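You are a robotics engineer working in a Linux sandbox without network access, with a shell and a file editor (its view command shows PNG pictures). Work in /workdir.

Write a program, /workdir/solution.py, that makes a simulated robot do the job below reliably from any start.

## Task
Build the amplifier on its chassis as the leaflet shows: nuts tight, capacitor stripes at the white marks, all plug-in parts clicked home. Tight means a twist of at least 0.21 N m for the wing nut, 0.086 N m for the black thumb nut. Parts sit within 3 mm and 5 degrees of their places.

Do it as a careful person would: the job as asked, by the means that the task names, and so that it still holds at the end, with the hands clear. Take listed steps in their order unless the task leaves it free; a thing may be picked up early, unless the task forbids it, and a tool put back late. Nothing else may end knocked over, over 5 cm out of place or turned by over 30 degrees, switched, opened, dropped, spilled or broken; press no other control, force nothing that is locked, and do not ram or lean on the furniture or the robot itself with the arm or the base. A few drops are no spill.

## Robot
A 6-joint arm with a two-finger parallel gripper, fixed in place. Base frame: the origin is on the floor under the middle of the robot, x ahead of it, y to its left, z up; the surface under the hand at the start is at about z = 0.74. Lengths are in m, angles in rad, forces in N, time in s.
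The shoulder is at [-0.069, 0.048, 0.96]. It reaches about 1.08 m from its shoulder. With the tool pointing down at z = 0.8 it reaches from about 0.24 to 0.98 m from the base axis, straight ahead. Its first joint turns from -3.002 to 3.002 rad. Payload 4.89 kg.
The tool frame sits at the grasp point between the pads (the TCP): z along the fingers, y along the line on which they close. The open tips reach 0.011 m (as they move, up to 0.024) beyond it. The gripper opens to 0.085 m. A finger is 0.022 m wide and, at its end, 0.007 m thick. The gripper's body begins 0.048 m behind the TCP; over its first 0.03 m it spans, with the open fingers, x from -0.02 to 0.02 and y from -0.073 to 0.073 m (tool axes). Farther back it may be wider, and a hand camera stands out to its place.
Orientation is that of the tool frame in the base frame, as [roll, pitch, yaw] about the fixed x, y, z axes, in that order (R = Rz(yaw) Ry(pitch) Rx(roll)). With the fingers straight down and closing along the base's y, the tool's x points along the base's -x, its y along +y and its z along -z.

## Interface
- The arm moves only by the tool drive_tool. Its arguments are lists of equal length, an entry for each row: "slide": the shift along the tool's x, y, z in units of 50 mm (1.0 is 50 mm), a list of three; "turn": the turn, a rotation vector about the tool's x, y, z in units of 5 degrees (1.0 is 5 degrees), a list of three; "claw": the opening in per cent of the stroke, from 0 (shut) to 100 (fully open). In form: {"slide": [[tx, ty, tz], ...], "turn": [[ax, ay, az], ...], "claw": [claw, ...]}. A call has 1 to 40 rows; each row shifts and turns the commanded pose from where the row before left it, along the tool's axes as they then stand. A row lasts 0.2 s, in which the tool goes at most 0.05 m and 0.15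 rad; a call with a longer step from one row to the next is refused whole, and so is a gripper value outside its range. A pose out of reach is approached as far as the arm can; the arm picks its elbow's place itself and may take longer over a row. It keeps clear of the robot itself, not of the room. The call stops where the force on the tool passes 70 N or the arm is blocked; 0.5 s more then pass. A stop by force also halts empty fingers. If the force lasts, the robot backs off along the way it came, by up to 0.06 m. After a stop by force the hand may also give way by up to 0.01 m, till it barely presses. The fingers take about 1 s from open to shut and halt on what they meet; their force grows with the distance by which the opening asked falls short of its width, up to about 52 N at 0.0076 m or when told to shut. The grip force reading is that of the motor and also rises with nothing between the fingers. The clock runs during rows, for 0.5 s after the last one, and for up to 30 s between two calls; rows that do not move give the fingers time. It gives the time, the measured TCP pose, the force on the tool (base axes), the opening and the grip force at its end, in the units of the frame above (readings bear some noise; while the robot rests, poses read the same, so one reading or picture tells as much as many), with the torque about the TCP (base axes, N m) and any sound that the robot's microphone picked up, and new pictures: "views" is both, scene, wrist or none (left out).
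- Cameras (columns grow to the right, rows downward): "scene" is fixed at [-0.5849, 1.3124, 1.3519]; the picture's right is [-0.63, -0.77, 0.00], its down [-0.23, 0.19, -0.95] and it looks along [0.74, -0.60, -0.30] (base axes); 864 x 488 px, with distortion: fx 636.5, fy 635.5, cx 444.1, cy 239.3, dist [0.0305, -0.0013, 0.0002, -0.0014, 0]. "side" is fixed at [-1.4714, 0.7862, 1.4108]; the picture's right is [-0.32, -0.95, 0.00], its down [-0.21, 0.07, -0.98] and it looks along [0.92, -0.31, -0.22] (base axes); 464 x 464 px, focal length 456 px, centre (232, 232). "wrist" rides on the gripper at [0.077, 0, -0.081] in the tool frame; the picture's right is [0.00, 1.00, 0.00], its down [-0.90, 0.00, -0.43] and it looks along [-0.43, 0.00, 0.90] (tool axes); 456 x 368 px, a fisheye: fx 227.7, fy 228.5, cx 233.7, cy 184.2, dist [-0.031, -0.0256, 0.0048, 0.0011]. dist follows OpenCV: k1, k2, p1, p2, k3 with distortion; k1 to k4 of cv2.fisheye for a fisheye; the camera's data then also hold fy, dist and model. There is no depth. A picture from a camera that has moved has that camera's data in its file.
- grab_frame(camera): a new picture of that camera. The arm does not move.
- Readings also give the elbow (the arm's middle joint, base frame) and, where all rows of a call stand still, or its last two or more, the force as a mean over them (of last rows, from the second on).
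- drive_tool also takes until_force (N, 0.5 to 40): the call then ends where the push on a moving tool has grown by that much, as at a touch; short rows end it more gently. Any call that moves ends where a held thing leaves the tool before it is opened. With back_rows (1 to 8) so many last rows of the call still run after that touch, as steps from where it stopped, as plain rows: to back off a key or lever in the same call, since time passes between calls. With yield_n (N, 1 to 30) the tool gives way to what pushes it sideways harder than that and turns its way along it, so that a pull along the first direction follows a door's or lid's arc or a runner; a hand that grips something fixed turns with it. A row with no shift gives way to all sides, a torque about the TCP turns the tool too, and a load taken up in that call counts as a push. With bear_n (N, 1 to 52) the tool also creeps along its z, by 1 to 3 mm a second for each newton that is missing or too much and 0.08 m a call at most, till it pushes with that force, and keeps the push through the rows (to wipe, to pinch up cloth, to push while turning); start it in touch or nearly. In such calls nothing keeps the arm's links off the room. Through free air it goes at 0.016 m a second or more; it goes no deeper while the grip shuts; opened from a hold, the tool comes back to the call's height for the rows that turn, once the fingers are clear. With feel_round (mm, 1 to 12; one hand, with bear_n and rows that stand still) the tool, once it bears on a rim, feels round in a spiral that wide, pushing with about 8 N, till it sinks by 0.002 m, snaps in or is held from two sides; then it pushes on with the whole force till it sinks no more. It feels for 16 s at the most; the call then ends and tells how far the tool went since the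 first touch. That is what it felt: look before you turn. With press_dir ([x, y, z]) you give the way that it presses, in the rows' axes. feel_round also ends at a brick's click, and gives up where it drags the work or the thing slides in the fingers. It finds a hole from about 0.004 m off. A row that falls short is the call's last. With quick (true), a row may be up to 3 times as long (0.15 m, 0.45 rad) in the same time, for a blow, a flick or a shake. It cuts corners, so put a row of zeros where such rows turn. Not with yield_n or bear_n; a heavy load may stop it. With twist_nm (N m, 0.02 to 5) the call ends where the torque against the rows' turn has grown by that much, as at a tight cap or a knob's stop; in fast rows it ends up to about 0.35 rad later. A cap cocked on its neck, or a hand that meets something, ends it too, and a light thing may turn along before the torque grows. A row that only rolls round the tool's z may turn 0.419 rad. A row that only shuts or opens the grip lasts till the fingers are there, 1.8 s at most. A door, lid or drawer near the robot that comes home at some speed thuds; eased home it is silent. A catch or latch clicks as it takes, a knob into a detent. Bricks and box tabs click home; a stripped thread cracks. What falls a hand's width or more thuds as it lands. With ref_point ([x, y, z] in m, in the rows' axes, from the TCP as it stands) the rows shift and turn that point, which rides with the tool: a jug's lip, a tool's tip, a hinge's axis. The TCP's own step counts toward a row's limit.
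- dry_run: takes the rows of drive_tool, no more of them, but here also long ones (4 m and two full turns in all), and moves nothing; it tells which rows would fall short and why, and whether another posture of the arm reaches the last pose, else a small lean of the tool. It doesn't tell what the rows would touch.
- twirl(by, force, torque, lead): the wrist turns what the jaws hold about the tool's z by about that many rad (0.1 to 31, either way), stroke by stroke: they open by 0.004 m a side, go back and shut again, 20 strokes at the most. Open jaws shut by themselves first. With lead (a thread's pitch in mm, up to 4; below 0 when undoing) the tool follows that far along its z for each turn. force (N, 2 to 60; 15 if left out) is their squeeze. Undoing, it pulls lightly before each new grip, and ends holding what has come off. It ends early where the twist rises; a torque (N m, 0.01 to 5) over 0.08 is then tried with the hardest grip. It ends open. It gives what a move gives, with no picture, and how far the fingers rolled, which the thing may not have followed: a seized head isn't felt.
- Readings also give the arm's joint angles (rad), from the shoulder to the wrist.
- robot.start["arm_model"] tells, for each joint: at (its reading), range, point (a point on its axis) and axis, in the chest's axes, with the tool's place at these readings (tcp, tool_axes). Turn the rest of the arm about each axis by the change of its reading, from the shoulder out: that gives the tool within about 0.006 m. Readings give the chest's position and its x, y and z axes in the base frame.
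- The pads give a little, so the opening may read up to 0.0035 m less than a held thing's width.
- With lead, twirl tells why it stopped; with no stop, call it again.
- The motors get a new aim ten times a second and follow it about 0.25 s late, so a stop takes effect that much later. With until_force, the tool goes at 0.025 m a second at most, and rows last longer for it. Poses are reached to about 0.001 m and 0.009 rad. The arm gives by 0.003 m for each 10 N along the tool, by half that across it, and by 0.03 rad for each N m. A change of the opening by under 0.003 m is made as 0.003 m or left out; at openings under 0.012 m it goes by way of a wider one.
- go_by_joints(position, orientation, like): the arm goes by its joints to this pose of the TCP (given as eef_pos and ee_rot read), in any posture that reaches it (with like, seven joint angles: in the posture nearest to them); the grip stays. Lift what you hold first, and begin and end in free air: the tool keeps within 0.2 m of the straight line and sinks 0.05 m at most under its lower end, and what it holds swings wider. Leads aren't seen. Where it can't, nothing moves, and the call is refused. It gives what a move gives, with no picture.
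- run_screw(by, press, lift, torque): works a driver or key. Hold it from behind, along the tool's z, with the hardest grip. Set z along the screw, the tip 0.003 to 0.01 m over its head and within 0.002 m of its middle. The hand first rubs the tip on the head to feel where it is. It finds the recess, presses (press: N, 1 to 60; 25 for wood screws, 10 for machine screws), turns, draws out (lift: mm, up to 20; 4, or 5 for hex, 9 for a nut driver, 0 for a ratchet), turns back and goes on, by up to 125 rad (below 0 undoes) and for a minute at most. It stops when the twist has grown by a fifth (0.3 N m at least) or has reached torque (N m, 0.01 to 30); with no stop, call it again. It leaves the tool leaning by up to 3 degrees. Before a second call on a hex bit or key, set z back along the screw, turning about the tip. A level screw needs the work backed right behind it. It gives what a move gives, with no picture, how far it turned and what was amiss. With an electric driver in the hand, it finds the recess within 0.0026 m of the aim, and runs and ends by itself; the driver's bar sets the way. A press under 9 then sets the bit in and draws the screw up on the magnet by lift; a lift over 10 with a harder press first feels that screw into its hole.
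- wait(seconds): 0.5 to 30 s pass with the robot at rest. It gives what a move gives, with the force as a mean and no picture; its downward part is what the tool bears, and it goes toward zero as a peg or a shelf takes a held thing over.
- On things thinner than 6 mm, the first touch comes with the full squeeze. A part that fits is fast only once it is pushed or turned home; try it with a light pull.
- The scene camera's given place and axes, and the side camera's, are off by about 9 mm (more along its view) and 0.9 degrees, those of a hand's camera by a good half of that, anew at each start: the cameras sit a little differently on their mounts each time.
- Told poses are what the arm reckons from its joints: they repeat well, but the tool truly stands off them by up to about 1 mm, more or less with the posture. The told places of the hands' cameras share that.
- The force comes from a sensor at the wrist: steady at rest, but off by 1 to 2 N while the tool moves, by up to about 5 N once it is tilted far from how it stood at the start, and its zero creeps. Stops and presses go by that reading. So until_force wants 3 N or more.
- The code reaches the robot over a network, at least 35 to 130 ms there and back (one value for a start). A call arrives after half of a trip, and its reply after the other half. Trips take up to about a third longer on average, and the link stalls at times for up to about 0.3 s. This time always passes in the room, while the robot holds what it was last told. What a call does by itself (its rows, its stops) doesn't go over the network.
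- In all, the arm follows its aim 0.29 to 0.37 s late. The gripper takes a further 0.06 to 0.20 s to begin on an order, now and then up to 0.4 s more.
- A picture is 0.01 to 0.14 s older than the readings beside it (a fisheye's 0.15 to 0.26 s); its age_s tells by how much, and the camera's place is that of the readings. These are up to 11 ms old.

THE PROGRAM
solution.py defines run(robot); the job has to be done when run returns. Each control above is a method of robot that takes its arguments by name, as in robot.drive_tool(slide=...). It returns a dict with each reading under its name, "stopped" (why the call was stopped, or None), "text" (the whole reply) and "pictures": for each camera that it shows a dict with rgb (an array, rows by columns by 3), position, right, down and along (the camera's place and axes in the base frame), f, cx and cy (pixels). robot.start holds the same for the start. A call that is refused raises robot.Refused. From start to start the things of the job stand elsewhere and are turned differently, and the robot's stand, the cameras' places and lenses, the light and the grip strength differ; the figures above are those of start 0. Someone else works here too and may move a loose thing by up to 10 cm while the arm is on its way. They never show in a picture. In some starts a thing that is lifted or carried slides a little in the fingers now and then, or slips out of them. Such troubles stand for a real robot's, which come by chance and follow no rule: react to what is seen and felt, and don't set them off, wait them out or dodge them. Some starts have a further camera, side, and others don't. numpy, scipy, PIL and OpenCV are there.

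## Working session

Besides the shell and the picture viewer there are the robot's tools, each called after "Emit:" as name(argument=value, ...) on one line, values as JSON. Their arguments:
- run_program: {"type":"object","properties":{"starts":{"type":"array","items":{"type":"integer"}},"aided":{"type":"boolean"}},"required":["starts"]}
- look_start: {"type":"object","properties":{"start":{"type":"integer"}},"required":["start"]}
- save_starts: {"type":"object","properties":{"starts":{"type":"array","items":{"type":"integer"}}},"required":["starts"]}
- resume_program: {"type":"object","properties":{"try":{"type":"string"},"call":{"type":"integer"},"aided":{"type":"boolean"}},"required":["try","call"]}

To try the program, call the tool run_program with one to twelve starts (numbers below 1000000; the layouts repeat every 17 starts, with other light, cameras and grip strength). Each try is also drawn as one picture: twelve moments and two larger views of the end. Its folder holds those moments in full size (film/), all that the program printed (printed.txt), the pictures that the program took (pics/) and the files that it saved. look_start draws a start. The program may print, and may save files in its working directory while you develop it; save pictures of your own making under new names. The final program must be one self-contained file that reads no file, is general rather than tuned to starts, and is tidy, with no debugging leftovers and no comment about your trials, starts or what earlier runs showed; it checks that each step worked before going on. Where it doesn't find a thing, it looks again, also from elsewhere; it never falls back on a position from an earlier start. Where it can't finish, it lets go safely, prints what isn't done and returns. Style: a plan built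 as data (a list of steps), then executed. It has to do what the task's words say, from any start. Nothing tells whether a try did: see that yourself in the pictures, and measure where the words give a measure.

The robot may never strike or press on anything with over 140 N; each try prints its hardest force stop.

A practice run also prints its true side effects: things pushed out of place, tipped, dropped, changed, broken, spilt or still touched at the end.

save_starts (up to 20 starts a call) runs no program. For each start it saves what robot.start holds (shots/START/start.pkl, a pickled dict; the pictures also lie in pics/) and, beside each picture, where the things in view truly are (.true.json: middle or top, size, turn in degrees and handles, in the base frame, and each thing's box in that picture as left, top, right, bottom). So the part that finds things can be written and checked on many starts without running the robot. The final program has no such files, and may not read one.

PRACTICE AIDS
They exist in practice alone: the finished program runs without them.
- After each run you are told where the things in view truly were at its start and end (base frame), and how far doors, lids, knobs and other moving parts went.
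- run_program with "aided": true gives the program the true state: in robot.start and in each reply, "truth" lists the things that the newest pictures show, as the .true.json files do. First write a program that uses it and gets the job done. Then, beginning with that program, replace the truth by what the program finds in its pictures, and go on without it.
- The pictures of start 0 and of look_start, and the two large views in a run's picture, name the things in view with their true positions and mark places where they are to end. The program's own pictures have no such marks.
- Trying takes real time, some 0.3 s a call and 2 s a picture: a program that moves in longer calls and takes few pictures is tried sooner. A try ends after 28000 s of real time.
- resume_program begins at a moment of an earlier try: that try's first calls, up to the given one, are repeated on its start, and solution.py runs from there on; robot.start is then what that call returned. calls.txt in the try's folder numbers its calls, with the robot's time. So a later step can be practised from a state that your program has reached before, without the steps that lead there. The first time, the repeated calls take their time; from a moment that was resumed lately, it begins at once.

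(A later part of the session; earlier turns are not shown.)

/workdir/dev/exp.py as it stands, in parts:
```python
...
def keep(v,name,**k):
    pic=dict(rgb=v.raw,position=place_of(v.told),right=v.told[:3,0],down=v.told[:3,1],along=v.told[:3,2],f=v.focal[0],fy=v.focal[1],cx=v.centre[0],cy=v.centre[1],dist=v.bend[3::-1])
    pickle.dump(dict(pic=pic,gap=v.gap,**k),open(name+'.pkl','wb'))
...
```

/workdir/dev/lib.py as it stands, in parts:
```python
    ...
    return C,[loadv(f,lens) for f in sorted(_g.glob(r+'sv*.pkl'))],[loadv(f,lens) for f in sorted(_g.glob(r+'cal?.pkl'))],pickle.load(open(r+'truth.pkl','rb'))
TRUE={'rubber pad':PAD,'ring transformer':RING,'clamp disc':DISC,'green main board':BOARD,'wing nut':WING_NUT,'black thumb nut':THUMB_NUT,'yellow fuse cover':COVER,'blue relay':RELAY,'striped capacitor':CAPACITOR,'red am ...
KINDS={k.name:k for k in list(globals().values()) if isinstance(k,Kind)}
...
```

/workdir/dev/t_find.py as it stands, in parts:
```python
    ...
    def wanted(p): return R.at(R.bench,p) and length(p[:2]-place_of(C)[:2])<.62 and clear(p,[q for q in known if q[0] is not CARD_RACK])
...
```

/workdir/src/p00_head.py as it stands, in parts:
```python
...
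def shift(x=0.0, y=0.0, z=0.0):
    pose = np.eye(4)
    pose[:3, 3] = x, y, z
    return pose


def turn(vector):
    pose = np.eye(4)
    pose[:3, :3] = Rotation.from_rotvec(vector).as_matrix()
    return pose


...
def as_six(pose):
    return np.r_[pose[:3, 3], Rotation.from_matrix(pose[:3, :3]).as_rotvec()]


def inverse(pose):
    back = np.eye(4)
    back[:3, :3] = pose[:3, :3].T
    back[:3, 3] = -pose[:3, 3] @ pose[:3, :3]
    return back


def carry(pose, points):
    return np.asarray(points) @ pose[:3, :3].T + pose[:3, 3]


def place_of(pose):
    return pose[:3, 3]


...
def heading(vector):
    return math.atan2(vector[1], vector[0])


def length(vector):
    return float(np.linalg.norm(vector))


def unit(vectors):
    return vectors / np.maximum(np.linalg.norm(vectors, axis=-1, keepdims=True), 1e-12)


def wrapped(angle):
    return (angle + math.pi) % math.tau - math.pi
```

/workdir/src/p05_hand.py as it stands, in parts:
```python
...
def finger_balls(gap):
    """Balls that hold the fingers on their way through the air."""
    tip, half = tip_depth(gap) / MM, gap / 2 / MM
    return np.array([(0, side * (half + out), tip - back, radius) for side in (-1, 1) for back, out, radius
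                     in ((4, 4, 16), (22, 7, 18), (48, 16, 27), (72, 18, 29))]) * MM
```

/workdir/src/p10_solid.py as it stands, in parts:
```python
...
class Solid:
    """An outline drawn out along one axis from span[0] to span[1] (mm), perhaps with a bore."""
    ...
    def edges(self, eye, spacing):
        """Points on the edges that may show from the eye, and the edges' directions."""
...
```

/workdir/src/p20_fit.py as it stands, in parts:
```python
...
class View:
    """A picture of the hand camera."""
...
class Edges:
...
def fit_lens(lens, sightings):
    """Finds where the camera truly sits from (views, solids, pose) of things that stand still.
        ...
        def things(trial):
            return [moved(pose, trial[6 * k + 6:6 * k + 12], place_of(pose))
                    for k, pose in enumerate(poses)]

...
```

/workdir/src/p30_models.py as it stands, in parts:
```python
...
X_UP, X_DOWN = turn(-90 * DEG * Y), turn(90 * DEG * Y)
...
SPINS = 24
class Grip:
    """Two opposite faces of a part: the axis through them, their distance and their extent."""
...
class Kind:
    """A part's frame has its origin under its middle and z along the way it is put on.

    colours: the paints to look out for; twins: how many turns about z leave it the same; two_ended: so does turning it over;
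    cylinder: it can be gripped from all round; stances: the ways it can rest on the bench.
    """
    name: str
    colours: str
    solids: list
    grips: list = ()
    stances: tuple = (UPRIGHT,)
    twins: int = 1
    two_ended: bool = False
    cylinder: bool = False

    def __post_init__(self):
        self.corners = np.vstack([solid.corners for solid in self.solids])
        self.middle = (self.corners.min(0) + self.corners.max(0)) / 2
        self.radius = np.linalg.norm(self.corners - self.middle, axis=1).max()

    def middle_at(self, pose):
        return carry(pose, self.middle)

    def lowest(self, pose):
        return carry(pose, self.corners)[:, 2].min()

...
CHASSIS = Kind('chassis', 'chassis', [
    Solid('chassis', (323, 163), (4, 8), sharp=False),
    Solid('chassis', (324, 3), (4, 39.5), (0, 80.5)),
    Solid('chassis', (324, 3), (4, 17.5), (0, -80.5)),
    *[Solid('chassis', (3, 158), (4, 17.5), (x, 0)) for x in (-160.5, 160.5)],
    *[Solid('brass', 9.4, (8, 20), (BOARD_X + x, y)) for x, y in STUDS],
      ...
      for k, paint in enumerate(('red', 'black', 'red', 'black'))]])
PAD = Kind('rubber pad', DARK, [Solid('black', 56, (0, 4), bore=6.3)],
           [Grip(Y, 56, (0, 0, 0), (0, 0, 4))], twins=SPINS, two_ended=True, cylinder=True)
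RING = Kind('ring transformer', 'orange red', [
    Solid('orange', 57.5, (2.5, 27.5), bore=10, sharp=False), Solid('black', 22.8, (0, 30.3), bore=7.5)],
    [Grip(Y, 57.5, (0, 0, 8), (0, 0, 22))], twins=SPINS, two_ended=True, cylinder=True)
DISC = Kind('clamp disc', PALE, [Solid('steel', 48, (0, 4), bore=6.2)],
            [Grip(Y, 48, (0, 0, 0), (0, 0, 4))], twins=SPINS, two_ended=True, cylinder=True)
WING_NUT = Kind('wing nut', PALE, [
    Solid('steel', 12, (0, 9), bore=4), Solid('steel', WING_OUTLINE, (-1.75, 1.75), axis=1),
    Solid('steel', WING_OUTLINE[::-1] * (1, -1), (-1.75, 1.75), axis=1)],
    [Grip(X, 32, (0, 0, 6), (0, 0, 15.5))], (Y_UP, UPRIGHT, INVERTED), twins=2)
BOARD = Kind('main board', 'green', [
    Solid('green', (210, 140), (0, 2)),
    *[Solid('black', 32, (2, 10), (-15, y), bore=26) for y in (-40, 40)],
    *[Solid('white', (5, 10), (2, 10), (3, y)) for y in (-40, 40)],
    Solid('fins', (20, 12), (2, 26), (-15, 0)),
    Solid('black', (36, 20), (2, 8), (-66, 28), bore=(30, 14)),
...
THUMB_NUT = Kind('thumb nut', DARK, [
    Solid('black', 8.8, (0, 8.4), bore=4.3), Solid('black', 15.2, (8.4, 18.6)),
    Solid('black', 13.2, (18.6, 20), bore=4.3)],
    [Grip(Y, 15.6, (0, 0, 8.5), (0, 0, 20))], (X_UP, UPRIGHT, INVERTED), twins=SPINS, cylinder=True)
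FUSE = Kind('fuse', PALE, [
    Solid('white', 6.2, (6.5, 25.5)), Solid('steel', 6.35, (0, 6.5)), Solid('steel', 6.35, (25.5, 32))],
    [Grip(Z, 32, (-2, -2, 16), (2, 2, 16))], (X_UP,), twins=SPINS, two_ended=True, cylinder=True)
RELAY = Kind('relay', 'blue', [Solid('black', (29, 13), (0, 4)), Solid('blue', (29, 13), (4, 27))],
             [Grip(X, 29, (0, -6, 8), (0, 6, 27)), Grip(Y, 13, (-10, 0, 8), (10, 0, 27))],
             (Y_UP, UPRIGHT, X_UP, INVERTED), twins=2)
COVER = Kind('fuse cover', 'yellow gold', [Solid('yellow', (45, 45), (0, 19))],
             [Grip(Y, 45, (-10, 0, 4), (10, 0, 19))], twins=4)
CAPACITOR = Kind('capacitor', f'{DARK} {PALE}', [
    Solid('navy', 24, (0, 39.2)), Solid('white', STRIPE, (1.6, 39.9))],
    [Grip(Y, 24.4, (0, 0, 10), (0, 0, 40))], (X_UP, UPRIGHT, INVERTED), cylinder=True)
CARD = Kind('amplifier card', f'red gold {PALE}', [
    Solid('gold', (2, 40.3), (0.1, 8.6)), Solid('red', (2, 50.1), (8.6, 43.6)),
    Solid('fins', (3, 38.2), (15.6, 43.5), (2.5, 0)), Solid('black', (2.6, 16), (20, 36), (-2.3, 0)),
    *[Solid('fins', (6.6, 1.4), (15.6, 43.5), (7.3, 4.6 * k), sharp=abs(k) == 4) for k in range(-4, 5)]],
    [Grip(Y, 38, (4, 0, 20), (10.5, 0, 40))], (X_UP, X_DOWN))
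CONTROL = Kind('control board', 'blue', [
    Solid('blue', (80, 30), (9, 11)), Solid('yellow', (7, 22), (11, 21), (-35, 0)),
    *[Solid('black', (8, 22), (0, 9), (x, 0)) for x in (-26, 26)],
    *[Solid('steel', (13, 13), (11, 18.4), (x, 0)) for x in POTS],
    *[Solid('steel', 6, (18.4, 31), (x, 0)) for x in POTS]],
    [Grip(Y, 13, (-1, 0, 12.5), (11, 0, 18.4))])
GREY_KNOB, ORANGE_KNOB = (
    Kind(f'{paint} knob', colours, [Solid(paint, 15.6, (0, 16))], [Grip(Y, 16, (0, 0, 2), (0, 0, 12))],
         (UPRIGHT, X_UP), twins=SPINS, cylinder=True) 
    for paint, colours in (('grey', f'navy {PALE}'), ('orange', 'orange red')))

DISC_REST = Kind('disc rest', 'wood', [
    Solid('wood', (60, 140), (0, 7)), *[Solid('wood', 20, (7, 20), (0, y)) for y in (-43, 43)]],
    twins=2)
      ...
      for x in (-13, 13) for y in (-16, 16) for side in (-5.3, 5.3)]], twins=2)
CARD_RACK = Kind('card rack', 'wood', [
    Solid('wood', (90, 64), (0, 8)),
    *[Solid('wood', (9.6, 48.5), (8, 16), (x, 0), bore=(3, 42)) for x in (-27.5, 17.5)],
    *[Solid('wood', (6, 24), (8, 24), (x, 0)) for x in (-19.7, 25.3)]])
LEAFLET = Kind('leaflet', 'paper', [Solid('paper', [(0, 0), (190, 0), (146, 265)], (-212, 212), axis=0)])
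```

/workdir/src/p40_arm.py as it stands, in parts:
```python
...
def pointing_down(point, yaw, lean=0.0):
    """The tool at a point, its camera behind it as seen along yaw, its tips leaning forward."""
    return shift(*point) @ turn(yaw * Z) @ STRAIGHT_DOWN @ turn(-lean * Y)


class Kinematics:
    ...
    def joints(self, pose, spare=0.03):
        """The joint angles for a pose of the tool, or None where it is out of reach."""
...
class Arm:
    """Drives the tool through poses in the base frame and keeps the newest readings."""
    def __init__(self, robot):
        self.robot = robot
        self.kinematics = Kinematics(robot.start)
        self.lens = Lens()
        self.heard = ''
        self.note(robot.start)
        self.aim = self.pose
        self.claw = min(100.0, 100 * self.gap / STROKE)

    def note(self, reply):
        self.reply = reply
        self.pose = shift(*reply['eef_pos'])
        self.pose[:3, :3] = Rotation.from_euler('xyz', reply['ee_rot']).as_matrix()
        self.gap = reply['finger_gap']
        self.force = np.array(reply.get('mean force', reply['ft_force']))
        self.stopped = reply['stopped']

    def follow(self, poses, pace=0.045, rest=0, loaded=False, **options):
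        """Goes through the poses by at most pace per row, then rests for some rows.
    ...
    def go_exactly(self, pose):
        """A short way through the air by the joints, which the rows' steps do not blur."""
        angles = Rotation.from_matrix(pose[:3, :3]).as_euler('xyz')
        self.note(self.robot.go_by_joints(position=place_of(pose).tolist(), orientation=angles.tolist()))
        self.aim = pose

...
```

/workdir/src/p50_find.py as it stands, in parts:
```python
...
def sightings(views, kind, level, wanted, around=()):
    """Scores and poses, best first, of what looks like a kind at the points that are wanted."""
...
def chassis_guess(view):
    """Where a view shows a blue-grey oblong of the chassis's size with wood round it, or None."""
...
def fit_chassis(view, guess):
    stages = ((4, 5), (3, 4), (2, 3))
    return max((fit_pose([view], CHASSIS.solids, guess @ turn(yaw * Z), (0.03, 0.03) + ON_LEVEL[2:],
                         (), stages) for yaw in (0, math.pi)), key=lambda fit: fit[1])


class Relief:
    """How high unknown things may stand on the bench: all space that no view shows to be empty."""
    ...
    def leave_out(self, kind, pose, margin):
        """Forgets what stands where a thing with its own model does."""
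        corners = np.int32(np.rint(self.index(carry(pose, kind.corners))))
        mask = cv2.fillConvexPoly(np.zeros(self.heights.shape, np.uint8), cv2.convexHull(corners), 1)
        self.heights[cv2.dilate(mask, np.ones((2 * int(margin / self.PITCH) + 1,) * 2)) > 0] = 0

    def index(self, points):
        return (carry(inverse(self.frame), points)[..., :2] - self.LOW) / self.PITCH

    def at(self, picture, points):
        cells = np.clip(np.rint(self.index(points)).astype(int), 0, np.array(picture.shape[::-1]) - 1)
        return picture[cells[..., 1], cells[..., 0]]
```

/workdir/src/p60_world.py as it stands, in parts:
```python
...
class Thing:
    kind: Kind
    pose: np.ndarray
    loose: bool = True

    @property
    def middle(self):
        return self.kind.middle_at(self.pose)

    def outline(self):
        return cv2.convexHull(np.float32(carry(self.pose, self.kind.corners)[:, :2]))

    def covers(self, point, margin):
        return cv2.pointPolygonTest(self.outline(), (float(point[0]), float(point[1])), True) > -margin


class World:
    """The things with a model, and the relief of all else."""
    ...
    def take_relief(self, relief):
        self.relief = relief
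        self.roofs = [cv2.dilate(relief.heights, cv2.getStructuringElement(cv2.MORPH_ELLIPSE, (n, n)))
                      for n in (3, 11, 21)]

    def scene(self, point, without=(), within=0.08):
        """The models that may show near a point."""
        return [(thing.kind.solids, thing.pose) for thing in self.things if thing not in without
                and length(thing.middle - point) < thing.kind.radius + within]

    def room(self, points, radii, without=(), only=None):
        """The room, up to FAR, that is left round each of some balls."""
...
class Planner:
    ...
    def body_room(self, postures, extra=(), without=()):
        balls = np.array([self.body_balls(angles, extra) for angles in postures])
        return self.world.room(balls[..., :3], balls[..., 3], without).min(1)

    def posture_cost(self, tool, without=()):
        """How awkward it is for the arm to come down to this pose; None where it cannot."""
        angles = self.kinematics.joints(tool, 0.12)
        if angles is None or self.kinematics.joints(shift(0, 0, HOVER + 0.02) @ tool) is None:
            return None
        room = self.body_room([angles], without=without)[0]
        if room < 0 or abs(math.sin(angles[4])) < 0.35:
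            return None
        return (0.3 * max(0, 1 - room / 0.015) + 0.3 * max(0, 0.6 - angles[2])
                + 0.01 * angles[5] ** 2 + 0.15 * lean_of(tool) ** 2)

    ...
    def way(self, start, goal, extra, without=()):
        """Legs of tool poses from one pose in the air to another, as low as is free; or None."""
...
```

```bash
cd /workdir; python - <<'E'
import re
p='src/p30_models.py'; s=open(p).read()
s=s.replace('''    colours: the paints to look out for; twins: how many turns about z leave it the same; two_ended: so does turning it over;
    cylinder: it can be gripped from all round; stances: the ways it can rest on the bench.
    """''','''    colours: the paints to look out for; stances: the ways it can rest; twins: how many turns about
    z leave it the same; two_ended: so does turning it over; cylinder: it can be gripped from all
    round; rests: how high over the bench it may be laid out.
    """''')
s=s.replace('''    cylinder: bool = False

    def __post_init__(self):
''','''    cylinder: bool = False
    rests: tuple = (0.0,)

    def __post_init__(self):
''')
s=s.replace('''        self.radius = np.linalg.norm(self.corners - self.middle, axis=1).max()

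    def middle_at''','''        self.radius = np.linalg.norm(self.corners - self.middle, axis=1).max()
        self.skin = np.vstack([solid.edges(np.ones(3), 0.014)[0] for solid in self.solids])

    def middle_at''')
s=s.replace('''[Grip(Y, 56, (0, 0, 0), (0, 0, 4))], twins=SPINS, two_ended=True, cylinder=True)''','''[Grip(Y, 56, (0, 0, 0), (0, 0, 4))],
           twins=SPINS, two_ended=True, cylinder=True, rests=(0.02, 0.0))''')
s=s.replace('''[Solid('black', 56, (0, 4), bore=6.3)],
           [Grip''','''[Solid('black', 56, (0, 4), bore=6.3)], [Grip''')
s=s.replace('''[Solid('steel', 48, (0, 4), bore=6.2)],
            [Grip(Y, 48, (0, 0, 0), (0, 0, 4))], twins=SPINS, two_ended=True, cylinder=True)''','''[Solid('steel', 48, (0, 4), bore=6.2)], [Grip(Y, 48, (0, 0, 0), (0, 0, 4))],
            twins=SPINS, two_ended=True, cylinder=True, rests=(0.02, 0.0))''')
s=s.replace('''(X_UP,), twins=SPINS, two_ended=True, cylinder=True)''','''(X_UP,),
    twins=SPINS, two_ended=True, cylinder=True, rests=(0.0103, 0.0))''')
s=s.replace("cylinder=True) \n","cylinder=True)\n")
a=s.index("DISC_REST = "); b=s.index("CARD_RACK = ")
s=s[:a]+s[b:]
open(p,'w').write(s)

p='src/p40_arm.py'; s=open(p).read()
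s=s.replace('''        self.heard = ''
        self.note(robot.start)''','''        self.heard = ''
        self.note(robot.start)''')
s=s.replace('''        self.stopped = reply['stopped']
''','''        self.twist = float(np.array(reply['torque']) @ -self.pose[:3, 2])
        self.heard += reply.get('heard') or ''
        self.stopped = reply['stopped']
''')
s=s.replace('''        self.note(self.robot.go_by_joints(position=place_of(pose).tolist(), orientation=angles.tolist()))
''','''        self.note(self.robot.go_by_joints(position=place_of(pose).tolist(), orientation=angles.tolist(),
                                          like=list(self.reply['joint angles'])))
''')
open(p,'w').write(s)

p='src/p50_find.py'; s=open(p).read()
s=s.replace('''        """Forgets what stands where a thing with its own model does."""''','''        """Forgets what stands where a thing with its own model does, down to what it rests on."""''')
s=s.replace('''        self.heights[cv2.dilate(mask, np.ones((2 * int(margin / self.PITCH) + 1,) * 2)) > 0] = 0
''','''        near = cv2.dilate(mask, np.ones((2 * int(margin / self.PITCH) + 1,) * 2)) > 0
        self.heights[near] = np.minimum(self.heights[near], max(0, kind.lowest(pose) - BENCH_HEIGHT - 0.003))
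''')
open(p,'w').write(s)
p='dev/lib.py'; s=open(p).read()
s=s.replace(",'disc rest':DISC_REST","")
open(p,'w').write(s)
E
cat > src/p70_pilot.py <<'E'
# ---------------------------------------------------------------- going about

class Setback(Exception):
    """Something went otherwise than planned. Another attempt may mend it."""


def above(pose, height):
    return shift(0, 0, height) @ pose


class Pilot:
    """Takes the hand, and what it holds, through free air."""

    def __init__(self, robot):
        self.arm = Arm(robot)
        self.world = World()
        self.planner = Planner(self.world, self.arm.kinematics)
        self.held = self.hold = None

    def balls(self):
        """Balls round the fingers and their load, in the tool's frame."""
        balls = [finger_balls(self.arm.gap), finger_balls(self.arm.claw / 100 * STROKE)]
        if self.held:
            points = carry(inverse(self.hold), self.held.kind.skin)
            balls.append(np.c_[points, np.full(len(points), 0.004)])
        return balls

    def go(self, poses, **options):
        if not self.arm.follow(poses, **options):
            raise Setback(f'the arm stopped: {self.arm.stopped}')

    def travel(self, goal):
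        legs = self.planner.way(self.arm.aim, goal, self.balls())
        if legs is None:
            raise Setback('there is no free way')
        self.go([pose for leg in legs for pose in leg + leg[-1:]], rest=2)

    def look_from(self, tool):
        self.arm.claw = 100.0
        self.travel(tool)
        return self.arm.look()
E
cat > src/p75_scout.py <<'E'
# ---------------------------------------------------------------- finding things

# Places of the camera in the chassis's frame: (x, y) for a survey of the bench round it, and
# (x, y, height, yaw, lean) for finding how the camera sits on the hand.
SURVEY = [(-0.4, -0.15), (-0.15, -0.17), (0.1, -0.17), (0.35, -0.17), (0.55, -0.15),
          (0.5, 0.08), (0.3, 0.08), (0, 0.02), (-0.35, 0.05)]
GAUGING = [(0, -0.05, 0.2, 0, 0), (0.1, 0, 0.17, 1.5, 0), (-0.1, 0, 0.17, -1.5, 0),
           (0, -0.16, 0.15, 0, 0.5), (0.024, 0.018, 0.19, 2.2, -0.3), (-0.024, 0.018, 0.19, -2.2, -0.3)]
BIG = [BOARD, PAD, DISC, RING, COVER, CONTROL, CARD, CAPACITOR, CARD_RACK]
SMALL = [RELAY, FUSE, WING_NUT, THUMB_NUT, ORANGE_KNOB, GREY_KNOB]
SIGHT = np.array([-0.35, 0, 0.937])


def camera_at(point, yaw, lean=0.0):
    """The pose of the tool that puts its camera at a point."""
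    tool = pointing_down((0, 0, 0), yaw, lean)
    return shift(*point - carry(tool, place_of(CAMERA_IN_TOOL))) @ tool


class Scout:
    """Looks for things with the hand camera and enters them in the world."""

    def __init__(self, pilot, counts):
        self.pilot, self.counts = pilot, counts
        self.arm, self.world, self.planner = pilot.arm, pilot.world, pilot.planner
        self.chassis = None

    def take_stock(self):
        self.pilot.go([above(self.arm.aim, max(0, HIGH - self.arm.aim[2, 3]))])
        overview = self.find_chassis()
        views = self.survey(SURVEY, 0.33) + [overview]
        self.map_bench(views)
        self.gauge_lens(overview)
        self.map_bench(views)
        for kinds in [[kind] for kind in BIG] + [SMALL]:
            self.enter(views, kinds, lambda point: length(point - self.chassis.middle) < 0.62)

    def within_reach(self, tool):
        """The tool's pose, drawn towards the robot as far as needed; None if that does not help."""
        inward = np.r_[unit(self.arm.kinematics.base[:2] - tool[:2, 3]), 0]
        for step in np.arange(0, 0.3, 0.015):
            if self.planner.view_posture(shift(*step * inward) @ tool) is not None:
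                return shift(*step * inward) @ tool
        return None

    def find_chassis(self):
        """Looks round from high up, and returns a view from over the chassis."""
        for out, bearing in itertools.product((0.42, 0.62), (35, -15, 80, -60, 120, -105, 160, -150)):
            place = self.arm.kinematics.base + out * turn(bearing * DEG * Z)[:3, 0]
            tool = self.within_reach(camera_at(np.r_[place[:2], HIGH + 0.08], bearing * DEG))
            guess = None if tool is None else chassis_guess(self.pilot.look_from(tool))
            if guess is None:
                continue
            yaw = heading(place_of(guess))
            tool = self.within_reach(camera_at(place_of(guess) + turn(yaw * Z)[:3, :3] @ (-0.08, 0, 0.4), yaw))
            view = self.pilot.look_from(tool)
            guess = chassis_guess(view)
            if guess is not None:
                pose, score = fit_chassis(view, guess)
                if score > 0.1:
                    self.chassis = Thing(CHASSIS, pose, loose=False)
                    return view
        raise Setback('the chassis is not to be seen')

    def survey(self, stations, height, yaw=0.0):
        frame = self.chassis.pose
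        tools = [self.within_reach(camera_at(carry(frame, (x, y, height)), heading(frame[:3, 1]) + yaw))
                 for x, y in stations]
        return [self.pilot.look_from(tool) for tool in tools if tool is not None]

    def map_bench(self, views):
        relief = Relief(views, self.chassis.pose)
        leaflet = relief.leaflet()
        self.world.take_relief(relief)
        self.world.things = []
        self.world.add(self.chassis)
        if leaflet is not None:
            self.world.add(Thing(LEAFLET, leaflet, loose=False))

    def gauge_lens(self, overview):
        views, frame = [overview], self.chassis.pose
        for x, y, height, yaw, lean in GAUGING:
            for more in (0, 0.03, 0.06, 0.09):
                tool = camera_at(carry(frame, (x, y, height + more)), heading(frame[:3, 1]) + yaw, lean)
                if self.planner.view_posture(tool) is not None:
                    views.append(self.pilot.look_from(tool))
                    break
        self.chassis.pose, = fit_lens(self.arm.lens, [(views, CHASSIS.solids, frame)])

    def enter(self, views, kinds, wanted):
        """Enters the likeliest sightings of some kinds, as many of each as are still missing."""
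        def free(point, margin=0.002):
            return (self.world.relief.at(self.world.relief.bench, point) and wanted(point)
                    and not any(thing.covers(point, margin) for thing in self.world.things
                                if thing.kind is not CARD_RACK))

        around = [(CHASSIS.solids, self.chassis.pose)]
        found = [Thing(kind, pose, likeness=likeness) for kind in kinds for likeness, pose
                 in sightings(views, kind, BENCH_HEIGHT + kind.rests[0], free, around)]
        for thing in sorted(found, key=lambda thing: -thing.likeness):
            if free(thing.middle, 0.004):
                known = sum(other.kind is thing.kind for other in self.world.things)
                if known < self.counts.get(thing.kind, 1):
                    self.world.add(thing)

    def look_closely(self, thing, lean, yaw=None):
        """A close view of a thing with about this lean, and about along a heading if one is given."""
        point, options = thing.middle, []
        now = self.arm.kinematics.joints(self.arm.aim, -0.1)
        distance = 0.165 + 0.5 * max(0, thing.kind.radius - 0.03)
        for towards, tilt, more in itertools.product(np.arange(24) * 15 * DEG, (0, 0.25, 0.5, 0.75), (0, 0.05)):
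            tool = pointing_down((0, 0, 0), towards, tilt)
            eye = point - (distance + more) * tool[:3, :3] @ SIGHT
            tool = camera_at(eye, towards, tilt)
            angles = self.planner.view_posture(tool)
            if angles is not None:
                line = point + np.outer(np.arange(0.02, 0.12, 0.008), unit(eye - point))
                hidden = self.world.room(line, 0.006, [thing]).min() < 0
                astray = 0.1 * abs(angles[5] - now[5]) if yaw is None else abs(wrapped(towards - yaw))
                options.append((2 * abs(tilt - lean) + 10 * more + astray + 0.04 * angles[5] ** 2 + 2 * hidden, tool))
        if not options:
            raise Setback(f'the {thing.kind.name} cannot be looked at')
        return self.pilot.look_from(min(options, key=lambda option: option[0])[1])
E
python - <<'E'
p='/workdir/src/p60_world.py'; s=open(p).read()
s=s.replace('''    loose: bool = True

    @property''','''    loose: bool = True
    likeness: float = 1.0

    @property''')
s=s.replace('''    def scene(self, point''','''    def add(self, thing):
        """Enters a thing, which then stands for what the relief had in its place."""
        self.things.append(thing)
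        self.relief.leave_out(thing.kind, thing.pose, 0.012)
        self.take_relief(self.relief)

    def scene(self, point''')
s=s.replace('''    def posture_cost(self''','''    def view_posture(self, tool):
        """The joint angles for looking from a pose with open fingers; None where there is no room."""
        angles = self.kinematics.joints(tool, 0.1)
        if angles is None or abs(math.sin(angles[4])) < 0.35:
            return None
        return angles if self.body_room([angles], [finger_balls(STROKE)])[0] > 0.009 else None

    def posture_cost(self''')
open(p,'w').write(s)
E
cat > dev/collect.py <<'E'
from exp import *
COUNTS={CARD:2,CAPACITOR:2,FUSE:2,THUMB_NUT:2,GREY_KNOB:2}
def run(robot):
    t0=time.time(); pilot=Pilot(robot); a=pilot.arm; n=[0]; truth={}; tag=['sv']
    def look():
        o=robot.grab_frame(camera='wrist'); v=View(o['pictures']['wrist'],a.lens,a.gap); a.lens.note(a.pose,v.told)
        for t in o.get('truth',[]): truth.setdefault((t['name'],tuple(t['centre'])),dict(t,n=n[0]))
        n[0]+=1; keep(v,f'{n[0]:03d}_{tag[0]}'); return v
    a.look=look
    sc=Scout(pilot,{k:COUNTS.get(k,1)+(k in (WING_NUT,THUMB_NUT,GREY_KNOB,ORANGE_KNOB)) for k in BIG+SMALL}); sc.take_stock(); w=pilot.world
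    print('stock',n[0],'pictures',round(time.time()-t0),'s; clock',a.reply['clock'],'mount',as_six(a.lens.error))
    pickle.dump((a.lens.error,[(t.kind.name,t.pose,t.likeness) for t in w.things],w.relief.frame,w.relief.heights,w.relief.bench),open('world.pkl','wb'))
    C=inverse(sc.chassis.pose)
    for i,t in sorted(enumerate(w.things),key=lambda it:carry(C,it[1].middle)[0]):
        if not t.loose or t.kind is CARD_RACK: continue
        tag[0]=f't{i:02d}'
        try:
            v=sc.look_closely(t,0); yaw=heading(t.middle-v.eye)
            if t.kind is CAPACITOR and abs(t.pose[2,2])<.5:
                for sg in (1,-1): sc.look_closely(t,.5,heading(sg*t.pose[:3,2]))
            else: sc.look_closely(t,.5,yaw+(1.5 if a.reply['joint angles'][-1]>0 else -1.5))
        except Setback as e: print(t.kind.name,e)
    pickle.dump(list(truth.values()),open('truth.pkl','wb')); print('done',round(time.time()-t0),'s',[ (t['name'],t['n']) for t in truth.values() if sum(u['name']==t['name'] for u in truth.values())>COUNTS.get(TRUE.get(t['name']),1)])
E
cat > solution.py <<'E'
import sys; sys.path.insert(0,'/workdir/dev')
from collect import run
E
cd dev; python -c "import collect"
```

```text
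(no output)
```

Emit:
run_program(starts=[17,18], aided=true)

```text
start 17: the program ran to its end; ended at 281 s after 126 calls; force stops 0; side effects: none; picture: runs/033_start17/film.png
truly, at the start (base frame, m): rubber pad middle [0.188, 0.711, 0.762], turned -45.0 degrees; ring transformer middle [0.245, 0.638, 0.755], turned -162.0 degrees; clamp disc middle [0.249, 0.772, 0.762], turned -45.0 degrees; green main board middle [0.842, 0.391, 0.753], turned -62.0 degrees; wing nut middle [0.322, 0.713, 0.746], turned 117.0 degrees; black thumb nut middle [0.174, 0.502, 0.748], turned 6.0 degrees; black thumb nut middle [0.165, 0.828, 0.748], turned 57.0 degrees; yellow fuse cover middle [0.662, 0.101, 0.749], turned 117.0 degrees; blue relay middle [0.267, 0.927, 0.746], turned -96.0 degrees; striped capacitor middle [0.643, 0.248, 0.752], turned 25.0 degrees; striped capacitor middle [0.765, 0.268, 0.752], turned -144.0 degrees; red amplifier card middle [0.336, 0.428, 0.747], turned 20.0 degrees; red amplifier card middle [0.557, 0.215, 0.747], turned -19.0 degrees; blue control board middle [0.298, 0.273, 0.755], turned -132.0 degrees; grey ribbed knob middle [0.838, 0.158, 0.748], turned 65.0 degrees; grey ribbed knob middle [0.508, 0.158, 0.748], turned -86.0 degrees
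truly, at the end (base frame, m): rubber pad middle [0.188, 0.711, 0.762], turned -45.0 degrees; ring transformer middle [0.245, 0.638, 0.755], turned -162.0 degrees; clamp disc middle [0.249, 0.772, 0.762], turned -45.0 degrees; green main board middle [0.842, 0.391, 0.753], turned -62.0 degrees; wing nut middle [0.322, 0.713, 0.746], turned 117.0 degrees; black thumb nut middle [0.174, 0.502, 0.748], turned 6.0 degrees; black thumb nut middle [0.165, 0.828, 0.748], turned 57.0 degrees; white ceramic fuse middle [0.72, 0.173, 0.753], turned -44.0 degrees; white ceramic fuse middle [0.742, 0.196, 0.753], turned -44.0 degrees; yellow fuse cover middle [0.662, 0.101, 0.749], turned 117.0 degrees; blue relay middle [0.267, 0.927, 0.746], turned -96.0 degrees; striped capacitor middle [0.643, 0.248, 0.752], turned 25.0 degrees; striped capacitor middle [0.765, 0.268, 0.752], turned -144.0 degrees; red amplifier card middle [0.336, 0.428, 0.747], turned 20.0 degrees; red amplifier card middle [0.557, 0.215, 0.747], turned -19.0 degrees; blue control board middle [0.298, 0.273, 0.755], turned -132.0 degrees
stock 16 pictures 50 s; clock 68.9 mount [-0.0031 -0.0021  0.003  -0.0026 -0.0071  0.0221]
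done 163 s []

start 18: the program ran to its end; ended at 274 s after 123 calls; force stops 0; side effects: none; picture: runs/033_start18/film.png
truly, at the start (base frame, m): rubber pad middle [0.301, 0.594, 0.762], turned -54.0 degrees; ring transformer middle [0.352, 0.395, 0.755], turned -1.0 degrees; clamp disc middle [0.371, 0.645, 0.762], turned -54.0 degrees; green main board middle [0.985, 0.293, 0.753], turned 98.0 degrees; wing nut middle [0.439, 0.622, 0.746], turned 25.0 degrees; black thumb nut middle [0.286, 0.523, 0.748], turned -171.0 degrees; black thumb nut middle [0.188, 0.499, 0.748], turned -159.0 degrees; yellow fuse cover middle [0.556, 0.229, 0.749], turned 11.0 degrees; blue relay middle [0.371, 0.539, 0.746], turned 98.0 degrees; striped capacitor middle [0.768, 0.152, 0.752], turned 40.0 degrees; striped capacitor middle [0.784, 0.216, 0.752], turned -96.0 degrees; red amplifier card middle [0.727, 0.266, 0.747], turned 141.0 degrees; red amplifier card middle [0.477, 0.274, 0.747], turned 97.0 degrees; blue control board middle [0.612, -0.007, 0.755], turned -30.0 degrees; grey ribbed knob middle [0.896, 0.117, 0.748], turned 97.0 degrees; grey ribbed knob middle [0.868, 0.087, 0.748], turned 3.0 degrees
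truly, at the end (base frame, m): rubber pad middle [0.301, 0.594, 0.762], turned -54.0 degrees; ring transformer middle [0.352, 0.395, 0.755], turned -1.0 degrees; clamp disc middle [0.371, 0.645, 0.762], turned -54.0 degrees; green main board middle [0.985, 0.293, 0.753], turned 98.0 degrees; wing nut middle [0.439, 0.622, 0.746], turned 25.0 degrees; black thumb nut middle [0.286, 0.523, 0.748], turned -171.0 degrees; black thumb nut middle [0.188, 0.499, 0.748], turned -159.0 degrees; white ceramic fuse middle [0.726, 0.066, 0.753], turned -48.0 degrees; white ceramic fuse middle [0.75, 0.087, 0.753], turned -48.0 degrees; yellow fuse cover middle [0.556, 0.229, 0.749], turned 11.0 degrees; blue relay middle [0.371, 0.539, 0.746], turned 98.0 degrees; striped capacitor middle [0.768, 0.152, 0.752], turned 40.0 degrees; striped capacitor middle [0.784, 0.216, 0.752], turned -96.0 degrees; red amplifier card middle [0.789, 0.291, 0.747], turned 135.0 degrees; red amplifier card middle [0.477, 0.274, 0.747], turned 97.0 degrees; blue control board middle [0.612, -0.007, 0.755], turned -30.0 degrees
stock 17 pictures 51 s; clock 71.6 mount [-0.0001 -0.0039 -0.0025 -0.0079 -0.0088  0.0088]
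done 159 s [('red amplifier card', 0), ('red amplifier card', 0), ('red amplifier card', 40)]
```

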